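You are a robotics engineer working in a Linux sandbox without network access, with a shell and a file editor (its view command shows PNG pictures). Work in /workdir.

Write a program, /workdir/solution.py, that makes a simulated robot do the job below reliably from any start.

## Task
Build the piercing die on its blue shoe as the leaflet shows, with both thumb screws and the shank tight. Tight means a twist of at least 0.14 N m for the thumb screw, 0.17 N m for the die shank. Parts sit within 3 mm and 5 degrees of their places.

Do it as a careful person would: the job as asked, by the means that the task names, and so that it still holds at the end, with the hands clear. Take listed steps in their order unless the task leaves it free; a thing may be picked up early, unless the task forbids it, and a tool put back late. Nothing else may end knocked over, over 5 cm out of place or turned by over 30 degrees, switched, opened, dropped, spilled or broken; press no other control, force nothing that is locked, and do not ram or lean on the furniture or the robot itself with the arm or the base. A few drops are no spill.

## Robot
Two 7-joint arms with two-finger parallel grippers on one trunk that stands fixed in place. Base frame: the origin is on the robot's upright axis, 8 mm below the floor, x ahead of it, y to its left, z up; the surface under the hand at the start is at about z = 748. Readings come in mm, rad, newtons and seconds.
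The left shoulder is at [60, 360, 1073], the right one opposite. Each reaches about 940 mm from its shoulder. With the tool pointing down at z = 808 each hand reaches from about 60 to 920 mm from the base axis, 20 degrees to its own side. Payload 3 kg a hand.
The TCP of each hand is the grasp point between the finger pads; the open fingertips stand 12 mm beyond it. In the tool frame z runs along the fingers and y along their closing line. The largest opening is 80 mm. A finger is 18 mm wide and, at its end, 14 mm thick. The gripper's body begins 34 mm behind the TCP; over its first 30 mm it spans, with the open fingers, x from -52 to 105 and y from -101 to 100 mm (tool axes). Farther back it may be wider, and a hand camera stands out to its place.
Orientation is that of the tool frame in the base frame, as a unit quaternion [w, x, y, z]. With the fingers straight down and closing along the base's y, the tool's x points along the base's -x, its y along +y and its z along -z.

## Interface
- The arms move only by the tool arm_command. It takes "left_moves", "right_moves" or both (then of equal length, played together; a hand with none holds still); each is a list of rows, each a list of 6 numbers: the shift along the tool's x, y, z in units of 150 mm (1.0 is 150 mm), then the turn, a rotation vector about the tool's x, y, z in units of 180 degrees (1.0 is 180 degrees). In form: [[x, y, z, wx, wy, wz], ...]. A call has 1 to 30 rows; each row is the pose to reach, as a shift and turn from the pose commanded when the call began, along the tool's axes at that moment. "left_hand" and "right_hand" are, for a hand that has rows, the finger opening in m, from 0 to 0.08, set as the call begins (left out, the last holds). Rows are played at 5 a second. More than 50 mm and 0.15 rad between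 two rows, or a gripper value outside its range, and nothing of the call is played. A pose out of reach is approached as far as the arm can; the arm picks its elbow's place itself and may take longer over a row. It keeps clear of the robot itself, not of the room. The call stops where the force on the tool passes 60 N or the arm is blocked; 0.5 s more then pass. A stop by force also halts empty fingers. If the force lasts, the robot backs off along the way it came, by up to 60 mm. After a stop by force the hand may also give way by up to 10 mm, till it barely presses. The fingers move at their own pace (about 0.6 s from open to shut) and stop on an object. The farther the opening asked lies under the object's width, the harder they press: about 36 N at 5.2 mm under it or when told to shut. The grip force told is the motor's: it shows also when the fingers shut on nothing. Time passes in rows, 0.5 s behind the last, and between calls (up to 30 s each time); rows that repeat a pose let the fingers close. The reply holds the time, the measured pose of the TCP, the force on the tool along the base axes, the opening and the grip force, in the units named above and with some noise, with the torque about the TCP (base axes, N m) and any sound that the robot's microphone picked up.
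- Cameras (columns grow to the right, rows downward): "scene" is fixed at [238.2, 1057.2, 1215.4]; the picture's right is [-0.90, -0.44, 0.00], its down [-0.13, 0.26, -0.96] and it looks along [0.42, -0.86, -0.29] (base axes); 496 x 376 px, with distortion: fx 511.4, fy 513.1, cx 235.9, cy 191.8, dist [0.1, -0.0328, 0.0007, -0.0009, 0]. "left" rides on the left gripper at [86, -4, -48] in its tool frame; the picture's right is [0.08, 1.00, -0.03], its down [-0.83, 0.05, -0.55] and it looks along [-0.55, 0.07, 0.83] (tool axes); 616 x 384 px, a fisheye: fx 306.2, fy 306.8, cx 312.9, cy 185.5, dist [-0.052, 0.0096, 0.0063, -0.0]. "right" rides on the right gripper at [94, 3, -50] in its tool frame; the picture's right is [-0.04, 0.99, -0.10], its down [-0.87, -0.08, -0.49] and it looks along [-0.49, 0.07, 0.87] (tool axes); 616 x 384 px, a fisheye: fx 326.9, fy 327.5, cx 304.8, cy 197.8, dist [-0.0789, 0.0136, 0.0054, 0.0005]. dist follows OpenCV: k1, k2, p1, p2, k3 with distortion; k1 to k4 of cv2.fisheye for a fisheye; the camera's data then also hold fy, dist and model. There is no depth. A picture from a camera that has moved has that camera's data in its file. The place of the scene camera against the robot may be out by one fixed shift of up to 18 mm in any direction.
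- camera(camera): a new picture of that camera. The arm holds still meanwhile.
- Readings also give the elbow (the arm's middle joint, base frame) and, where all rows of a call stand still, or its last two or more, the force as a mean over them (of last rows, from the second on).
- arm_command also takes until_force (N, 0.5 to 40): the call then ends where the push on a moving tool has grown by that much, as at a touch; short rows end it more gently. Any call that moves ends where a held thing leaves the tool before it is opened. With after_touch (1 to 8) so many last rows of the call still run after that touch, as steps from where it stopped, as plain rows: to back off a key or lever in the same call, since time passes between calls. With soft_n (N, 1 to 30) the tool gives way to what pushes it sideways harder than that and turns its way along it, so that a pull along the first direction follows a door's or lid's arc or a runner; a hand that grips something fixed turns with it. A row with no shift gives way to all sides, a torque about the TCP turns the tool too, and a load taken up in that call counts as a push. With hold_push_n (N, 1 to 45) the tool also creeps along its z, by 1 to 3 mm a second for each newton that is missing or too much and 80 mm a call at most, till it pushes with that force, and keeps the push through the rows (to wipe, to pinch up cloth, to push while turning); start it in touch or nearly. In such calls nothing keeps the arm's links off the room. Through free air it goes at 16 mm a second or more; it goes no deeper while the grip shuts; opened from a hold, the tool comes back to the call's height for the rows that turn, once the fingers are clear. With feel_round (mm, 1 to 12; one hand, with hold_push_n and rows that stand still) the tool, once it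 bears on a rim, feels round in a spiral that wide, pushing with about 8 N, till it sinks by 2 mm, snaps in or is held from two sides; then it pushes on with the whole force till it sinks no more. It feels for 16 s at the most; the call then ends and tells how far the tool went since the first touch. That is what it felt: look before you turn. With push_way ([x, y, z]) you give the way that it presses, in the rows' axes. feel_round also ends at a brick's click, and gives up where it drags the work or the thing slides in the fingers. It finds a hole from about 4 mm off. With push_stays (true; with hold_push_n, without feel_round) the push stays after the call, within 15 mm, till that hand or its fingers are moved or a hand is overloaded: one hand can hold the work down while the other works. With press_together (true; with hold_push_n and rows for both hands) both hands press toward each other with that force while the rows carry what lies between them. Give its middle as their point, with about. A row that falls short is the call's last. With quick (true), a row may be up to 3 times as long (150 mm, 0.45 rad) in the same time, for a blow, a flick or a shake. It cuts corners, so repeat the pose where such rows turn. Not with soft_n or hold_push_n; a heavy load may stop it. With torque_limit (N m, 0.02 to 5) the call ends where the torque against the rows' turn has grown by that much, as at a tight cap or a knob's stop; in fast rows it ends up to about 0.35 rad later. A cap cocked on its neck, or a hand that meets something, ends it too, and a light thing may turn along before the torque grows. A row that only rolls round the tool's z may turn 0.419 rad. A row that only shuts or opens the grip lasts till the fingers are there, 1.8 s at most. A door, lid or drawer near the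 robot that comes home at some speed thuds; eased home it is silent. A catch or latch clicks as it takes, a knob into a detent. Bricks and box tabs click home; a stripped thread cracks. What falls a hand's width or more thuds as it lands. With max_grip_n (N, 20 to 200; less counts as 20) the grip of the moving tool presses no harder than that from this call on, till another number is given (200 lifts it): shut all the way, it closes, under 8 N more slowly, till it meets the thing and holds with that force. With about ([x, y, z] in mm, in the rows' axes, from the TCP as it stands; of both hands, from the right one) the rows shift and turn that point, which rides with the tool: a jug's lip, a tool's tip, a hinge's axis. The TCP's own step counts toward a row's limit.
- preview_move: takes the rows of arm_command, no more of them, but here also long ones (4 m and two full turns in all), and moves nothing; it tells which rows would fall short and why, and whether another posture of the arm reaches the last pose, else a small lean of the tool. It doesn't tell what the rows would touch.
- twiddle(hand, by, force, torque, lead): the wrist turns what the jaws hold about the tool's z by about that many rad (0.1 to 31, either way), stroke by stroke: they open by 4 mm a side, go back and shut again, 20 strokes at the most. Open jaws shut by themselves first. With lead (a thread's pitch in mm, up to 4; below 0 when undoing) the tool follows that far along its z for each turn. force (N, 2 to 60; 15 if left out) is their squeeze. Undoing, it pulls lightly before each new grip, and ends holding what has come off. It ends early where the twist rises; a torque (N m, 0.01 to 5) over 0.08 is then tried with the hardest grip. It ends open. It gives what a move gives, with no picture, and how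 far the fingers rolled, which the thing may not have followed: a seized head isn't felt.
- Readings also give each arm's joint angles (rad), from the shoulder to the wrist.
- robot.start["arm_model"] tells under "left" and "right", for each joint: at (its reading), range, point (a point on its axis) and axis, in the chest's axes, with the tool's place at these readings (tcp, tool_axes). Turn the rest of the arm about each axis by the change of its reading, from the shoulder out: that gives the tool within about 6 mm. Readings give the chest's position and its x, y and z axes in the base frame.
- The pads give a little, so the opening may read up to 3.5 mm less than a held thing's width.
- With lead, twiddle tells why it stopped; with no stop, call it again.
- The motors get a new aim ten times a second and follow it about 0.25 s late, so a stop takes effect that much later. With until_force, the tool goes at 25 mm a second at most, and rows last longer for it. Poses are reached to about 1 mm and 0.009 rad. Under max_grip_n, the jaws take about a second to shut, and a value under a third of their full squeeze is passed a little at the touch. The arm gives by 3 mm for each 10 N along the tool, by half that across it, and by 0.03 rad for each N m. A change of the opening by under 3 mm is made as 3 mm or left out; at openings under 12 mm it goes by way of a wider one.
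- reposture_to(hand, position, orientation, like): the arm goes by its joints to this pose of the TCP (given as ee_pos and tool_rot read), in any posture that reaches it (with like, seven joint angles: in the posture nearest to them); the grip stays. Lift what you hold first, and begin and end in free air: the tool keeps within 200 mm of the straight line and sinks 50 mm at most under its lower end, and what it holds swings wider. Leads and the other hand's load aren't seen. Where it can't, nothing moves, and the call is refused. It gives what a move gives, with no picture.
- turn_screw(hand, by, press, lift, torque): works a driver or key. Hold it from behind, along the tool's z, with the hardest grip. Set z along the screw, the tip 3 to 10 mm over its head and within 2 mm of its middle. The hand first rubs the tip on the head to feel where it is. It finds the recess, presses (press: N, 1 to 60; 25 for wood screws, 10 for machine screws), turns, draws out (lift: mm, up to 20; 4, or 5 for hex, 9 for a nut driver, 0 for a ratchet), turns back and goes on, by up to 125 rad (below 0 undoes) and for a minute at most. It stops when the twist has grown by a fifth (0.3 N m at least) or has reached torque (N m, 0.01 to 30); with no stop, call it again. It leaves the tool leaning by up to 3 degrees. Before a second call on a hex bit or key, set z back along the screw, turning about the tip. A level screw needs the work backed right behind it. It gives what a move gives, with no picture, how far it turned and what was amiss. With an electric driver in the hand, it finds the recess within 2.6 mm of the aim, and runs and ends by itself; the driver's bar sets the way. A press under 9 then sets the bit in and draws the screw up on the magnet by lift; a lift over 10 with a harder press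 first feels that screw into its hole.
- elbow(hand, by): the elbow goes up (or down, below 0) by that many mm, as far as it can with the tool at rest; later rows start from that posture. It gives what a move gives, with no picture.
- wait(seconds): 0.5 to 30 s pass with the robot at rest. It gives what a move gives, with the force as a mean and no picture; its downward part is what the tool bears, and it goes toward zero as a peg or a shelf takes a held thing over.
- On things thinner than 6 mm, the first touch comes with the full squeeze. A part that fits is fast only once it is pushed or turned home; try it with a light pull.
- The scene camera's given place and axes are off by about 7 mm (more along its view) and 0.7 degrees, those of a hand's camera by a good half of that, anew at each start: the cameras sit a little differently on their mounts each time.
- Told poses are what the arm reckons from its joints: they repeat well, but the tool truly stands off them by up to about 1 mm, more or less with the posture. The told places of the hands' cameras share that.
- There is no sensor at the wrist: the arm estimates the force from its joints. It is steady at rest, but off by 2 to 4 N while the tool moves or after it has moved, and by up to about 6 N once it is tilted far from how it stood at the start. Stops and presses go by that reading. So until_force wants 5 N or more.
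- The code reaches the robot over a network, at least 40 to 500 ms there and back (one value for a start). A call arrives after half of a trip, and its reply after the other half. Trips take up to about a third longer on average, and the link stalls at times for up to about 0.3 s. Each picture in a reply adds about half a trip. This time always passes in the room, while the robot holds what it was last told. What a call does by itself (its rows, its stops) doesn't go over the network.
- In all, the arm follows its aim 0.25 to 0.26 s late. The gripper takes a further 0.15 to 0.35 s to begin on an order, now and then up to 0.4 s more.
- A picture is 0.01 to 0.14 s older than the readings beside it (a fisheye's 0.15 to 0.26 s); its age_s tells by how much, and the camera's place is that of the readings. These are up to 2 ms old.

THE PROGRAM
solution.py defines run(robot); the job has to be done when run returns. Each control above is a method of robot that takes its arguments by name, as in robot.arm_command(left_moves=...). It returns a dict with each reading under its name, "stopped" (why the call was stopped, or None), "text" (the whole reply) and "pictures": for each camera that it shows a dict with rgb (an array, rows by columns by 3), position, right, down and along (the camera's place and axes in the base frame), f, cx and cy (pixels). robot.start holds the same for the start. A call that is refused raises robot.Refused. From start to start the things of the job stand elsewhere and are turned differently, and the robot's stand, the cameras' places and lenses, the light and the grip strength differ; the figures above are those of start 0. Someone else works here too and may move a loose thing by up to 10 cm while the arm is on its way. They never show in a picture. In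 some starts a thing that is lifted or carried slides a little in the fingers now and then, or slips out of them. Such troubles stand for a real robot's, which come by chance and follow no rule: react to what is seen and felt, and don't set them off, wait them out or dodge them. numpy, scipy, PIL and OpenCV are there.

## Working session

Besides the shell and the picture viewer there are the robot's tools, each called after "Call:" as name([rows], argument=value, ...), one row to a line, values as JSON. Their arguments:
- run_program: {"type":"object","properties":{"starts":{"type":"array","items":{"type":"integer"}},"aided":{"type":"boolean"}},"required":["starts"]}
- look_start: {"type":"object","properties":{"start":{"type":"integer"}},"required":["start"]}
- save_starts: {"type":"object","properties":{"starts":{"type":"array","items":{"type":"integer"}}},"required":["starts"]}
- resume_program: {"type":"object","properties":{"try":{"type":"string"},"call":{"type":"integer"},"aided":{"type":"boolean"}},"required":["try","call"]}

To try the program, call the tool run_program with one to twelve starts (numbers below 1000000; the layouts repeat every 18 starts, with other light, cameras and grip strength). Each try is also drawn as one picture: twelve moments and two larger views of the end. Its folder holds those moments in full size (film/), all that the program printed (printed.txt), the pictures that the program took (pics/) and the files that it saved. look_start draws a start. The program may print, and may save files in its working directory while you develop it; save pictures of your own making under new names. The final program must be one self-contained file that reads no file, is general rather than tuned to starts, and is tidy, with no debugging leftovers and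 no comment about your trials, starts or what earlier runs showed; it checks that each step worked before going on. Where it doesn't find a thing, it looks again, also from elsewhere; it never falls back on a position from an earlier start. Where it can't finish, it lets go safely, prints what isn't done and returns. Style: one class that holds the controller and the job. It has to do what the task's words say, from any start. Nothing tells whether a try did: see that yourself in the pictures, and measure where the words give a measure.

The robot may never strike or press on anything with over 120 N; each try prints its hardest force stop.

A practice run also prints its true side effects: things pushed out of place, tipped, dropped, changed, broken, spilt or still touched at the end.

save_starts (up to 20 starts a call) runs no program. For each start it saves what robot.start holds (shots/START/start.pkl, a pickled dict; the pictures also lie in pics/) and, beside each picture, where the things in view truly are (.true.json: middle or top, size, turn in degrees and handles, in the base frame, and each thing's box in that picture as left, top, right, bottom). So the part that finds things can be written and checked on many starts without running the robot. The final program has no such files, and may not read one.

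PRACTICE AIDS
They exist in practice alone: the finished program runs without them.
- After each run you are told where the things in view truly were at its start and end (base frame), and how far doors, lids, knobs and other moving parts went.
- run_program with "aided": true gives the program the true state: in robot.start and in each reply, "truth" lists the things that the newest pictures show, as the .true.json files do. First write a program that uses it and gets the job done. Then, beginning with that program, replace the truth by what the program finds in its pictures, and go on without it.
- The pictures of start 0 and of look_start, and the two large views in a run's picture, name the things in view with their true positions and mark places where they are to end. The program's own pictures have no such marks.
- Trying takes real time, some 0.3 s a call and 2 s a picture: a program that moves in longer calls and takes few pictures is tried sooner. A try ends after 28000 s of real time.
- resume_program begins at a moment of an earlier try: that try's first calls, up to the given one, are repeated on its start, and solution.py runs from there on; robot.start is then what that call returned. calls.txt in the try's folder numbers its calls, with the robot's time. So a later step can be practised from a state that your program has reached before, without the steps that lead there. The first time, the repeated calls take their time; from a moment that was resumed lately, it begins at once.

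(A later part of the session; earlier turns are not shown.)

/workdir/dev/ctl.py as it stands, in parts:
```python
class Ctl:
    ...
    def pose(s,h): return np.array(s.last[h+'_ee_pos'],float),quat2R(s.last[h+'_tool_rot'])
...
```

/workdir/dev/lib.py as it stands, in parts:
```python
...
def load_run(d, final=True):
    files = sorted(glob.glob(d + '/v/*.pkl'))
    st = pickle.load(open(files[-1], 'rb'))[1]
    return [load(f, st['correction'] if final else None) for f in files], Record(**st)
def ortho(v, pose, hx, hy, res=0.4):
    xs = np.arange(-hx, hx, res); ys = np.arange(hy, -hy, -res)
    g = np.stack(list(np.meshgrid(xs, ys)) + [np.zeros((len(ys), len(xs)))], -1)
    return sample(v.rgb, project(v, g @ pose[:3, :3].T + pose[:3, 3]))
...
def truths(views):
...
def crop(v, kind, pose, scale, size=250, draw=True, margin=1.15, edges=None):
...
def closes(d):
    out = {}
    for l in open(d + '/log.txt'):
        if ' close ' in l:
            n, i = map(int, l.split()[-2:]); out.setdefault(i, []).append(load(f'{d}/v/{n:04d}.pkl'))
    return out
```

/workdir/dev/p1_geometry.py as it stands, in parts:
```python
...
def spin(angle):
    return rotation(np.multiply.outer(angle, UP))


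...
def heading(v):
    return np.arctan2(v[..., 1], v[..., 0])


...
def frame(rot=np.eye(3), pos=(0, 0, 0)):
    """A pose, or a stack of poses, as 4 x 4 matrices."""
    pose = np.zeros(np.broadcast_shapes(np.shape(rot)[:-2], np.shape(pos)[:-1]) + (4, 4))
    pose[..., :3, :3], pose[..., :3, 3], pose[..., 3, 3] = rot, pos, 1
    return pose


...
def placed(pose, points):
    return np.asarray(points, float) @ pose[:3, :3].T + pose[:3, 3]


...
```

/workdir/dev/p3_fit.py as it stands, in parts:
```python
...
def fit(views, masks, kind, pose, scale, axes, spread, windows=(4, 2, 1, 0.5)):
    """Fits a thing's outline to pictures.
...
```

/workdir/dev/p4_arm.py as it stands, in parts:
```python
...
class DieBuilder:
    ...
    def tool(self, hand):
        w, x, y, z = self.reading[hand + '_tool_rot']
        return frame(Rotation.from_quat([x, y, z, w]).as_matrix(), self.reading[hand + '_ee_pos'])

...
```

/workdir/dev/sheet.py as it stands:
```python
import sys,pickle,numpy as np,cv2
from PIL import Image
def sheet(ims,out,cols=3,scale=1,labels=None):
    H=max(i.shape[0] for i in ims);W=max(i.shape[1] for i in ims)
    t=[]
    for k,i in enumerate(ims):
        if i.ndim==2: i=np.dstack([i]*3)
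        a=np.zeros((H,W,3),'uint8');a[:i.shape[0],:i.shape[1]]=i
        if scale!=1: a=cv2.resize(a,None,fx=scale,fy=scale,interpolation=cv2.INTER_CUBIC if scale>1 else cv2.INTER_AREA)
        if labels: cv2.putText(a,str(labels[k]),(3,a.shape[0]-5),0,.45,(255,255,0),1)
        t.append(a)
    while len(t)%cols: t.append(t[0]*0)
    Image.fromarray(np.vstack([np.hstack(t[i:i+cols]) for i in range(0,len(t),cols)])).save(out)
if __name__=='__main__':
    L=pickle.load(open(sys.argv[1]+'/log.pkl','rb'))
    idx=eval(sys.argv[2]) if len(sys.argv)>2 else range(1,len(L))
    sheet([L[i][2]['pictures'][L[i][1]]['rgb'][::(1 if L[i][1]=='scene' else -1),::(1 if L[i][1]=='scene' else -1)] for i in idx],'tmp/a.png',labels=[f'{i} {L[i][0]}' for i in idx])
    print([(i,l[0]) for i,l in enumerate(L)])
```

View /workdir/tmp/a.png

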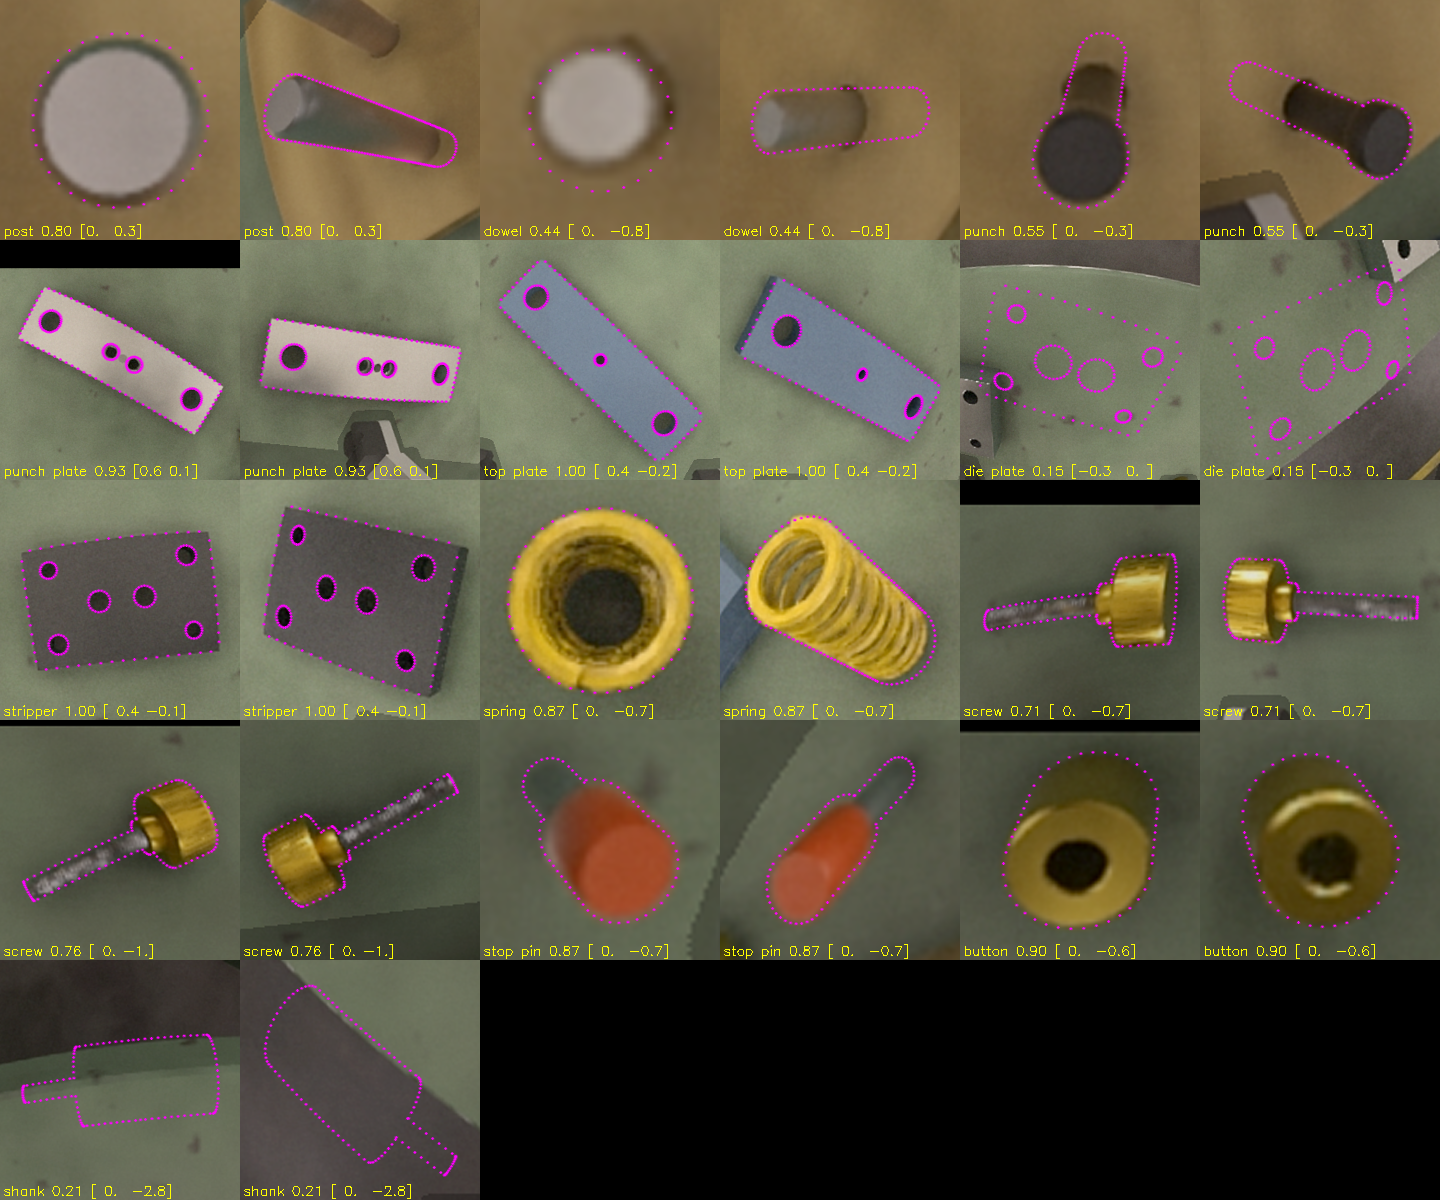

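```bash
cd /workdir; cat > tmp/t3.py <<'EOF'
exec(open('/workdir/dev/lib.py').read())
views,st=load_run('runs/013_start189')
last=None
for v in views:
    p=[x['centre'] for x in truths([v]) if x['name']=='die plate']
    if p and p!=last: print(v.n, v.hand, v.tool[:3,3], p); last=p
    elif p: print('   same',v.n,v.tool[:3,3].round(),end='')
print()
ims=[];lab=[]
C=closes('runs/013_start188')
for i,vs in C.items():
    st=Record(**vs[0].state); t=st.things[i]
    if t.kind not in ('shank','die plate','punch plate','stop pin'): continue
    r=fit(vs,[v.free for v in vs],t.kind,t.pose,st.scale,frame(pos=t.pose[:3,3]),(3,3,0.5,0,0,0.05,0),windows=(4,2,1,0.5))
    for v in vs:
        if t.kind=='shank':
            P=frame(spin(heading(r.pose[:3,2])),placed(r.pose,(0,0,-29))); im=ortho(v,P,40,25,1/6); print(placed(np.linalg.inv(P),v.camera[:3,3]))
        elif t.kind=='stop pin': im=crop(v,t.kind,r.pose,st.scale,300)
        else: im=ortho(v,r.pose,40,25,1/6)
        if t.kind!='stop pin':
            im=(255*(im/255.)**.6).astype('uint8'); im[::30,::30]=(255,0,255); im[1::30,::30]=(255,0,255); im[::30,1::30]=(255,0,255)
        ims.append(im); lab.append(f'{t.kind} {r.support:.2f} {r.bloom.round(1)}')
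sheet(ims,'tmp/a.png',2,1,lab)
EOF
python tmp/t3.py
```

```text
4 left [ 649.3   70.1 1024.5] [[567.0, -59.0, 750.0]]
   same 6 [ 651.  350. 1026.]   same 10 [ 650.  -70. 1024.]   same 12 [ 650. -350. 1025.]   same 14 [810.   7. 916.]   same 16 [789.  41. 918.]   same 18 [722. -53. 913.]   same 20 [688.  82. 919.]   same 22 [648.  74. 917.]   same 24 [759. -24. 916.]   same 27 [800.  21. 910.]   same 29 [793.  14. 919.]   same 31 [775.  71. 912.]   same 33 [803.  74. 914.]   same 35 [780. 192. 934.]   same 37 [715.  26. 917.]   same 39 [782. 257. 874.]   same 41 [707. 411. 874.]   same 43 [788. 305. 874.]   same 46 [700. 256. 873.]   same 48 [697. 265. 821.]   same 51 [675. 410. 802.]   same 53 [776. 350. 822.]   same 55 [649. 215. 801.]   same 57 [746. 170. 801.]   same 60 [637. 271. 801.]   same 62 [733. 206. 838.]   same 65 [663. 176. 802.]   same 68 [ 745. -185.  850.]   same 70 [ 659. -123.  834.]   same 72 [ 792. -331.  834.]   same 75 [ 769. -462.  850.]77 right [608.8 -58.  797. ] [[598.0, -138.0, 750.0]]
   same 79 [590.  40. 797.]   same 81 [ 626. -349.  819.]   same 83 [ 734. -406.  803.]   same 85 [ 724. -105.  816.]   same 87 [573. -29. 815.]   same 89 [ 563. -196.  815.]   same 91 [ 612. -368.  831.]   same 94 [674. 368. 822.]   same 96 [582. 288. 785.]   same 98 [529. 222. 785.]   same 100 [609. 186. 785.]   same 102 [653. 314. 850.]   same 104 [813. 344. 911.]   same 106 [664. -30. 824.]   same 108 [672.  18. 783.]   same 111 [842. -77. 896.]   same 113 [ 853. -124.  782.]   same 117 [556. 415. 823.]   same 119 [550. 326. 786.]
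[-39.4   15.78 115.76]
[ 52.03 -75.13 140.63]
```

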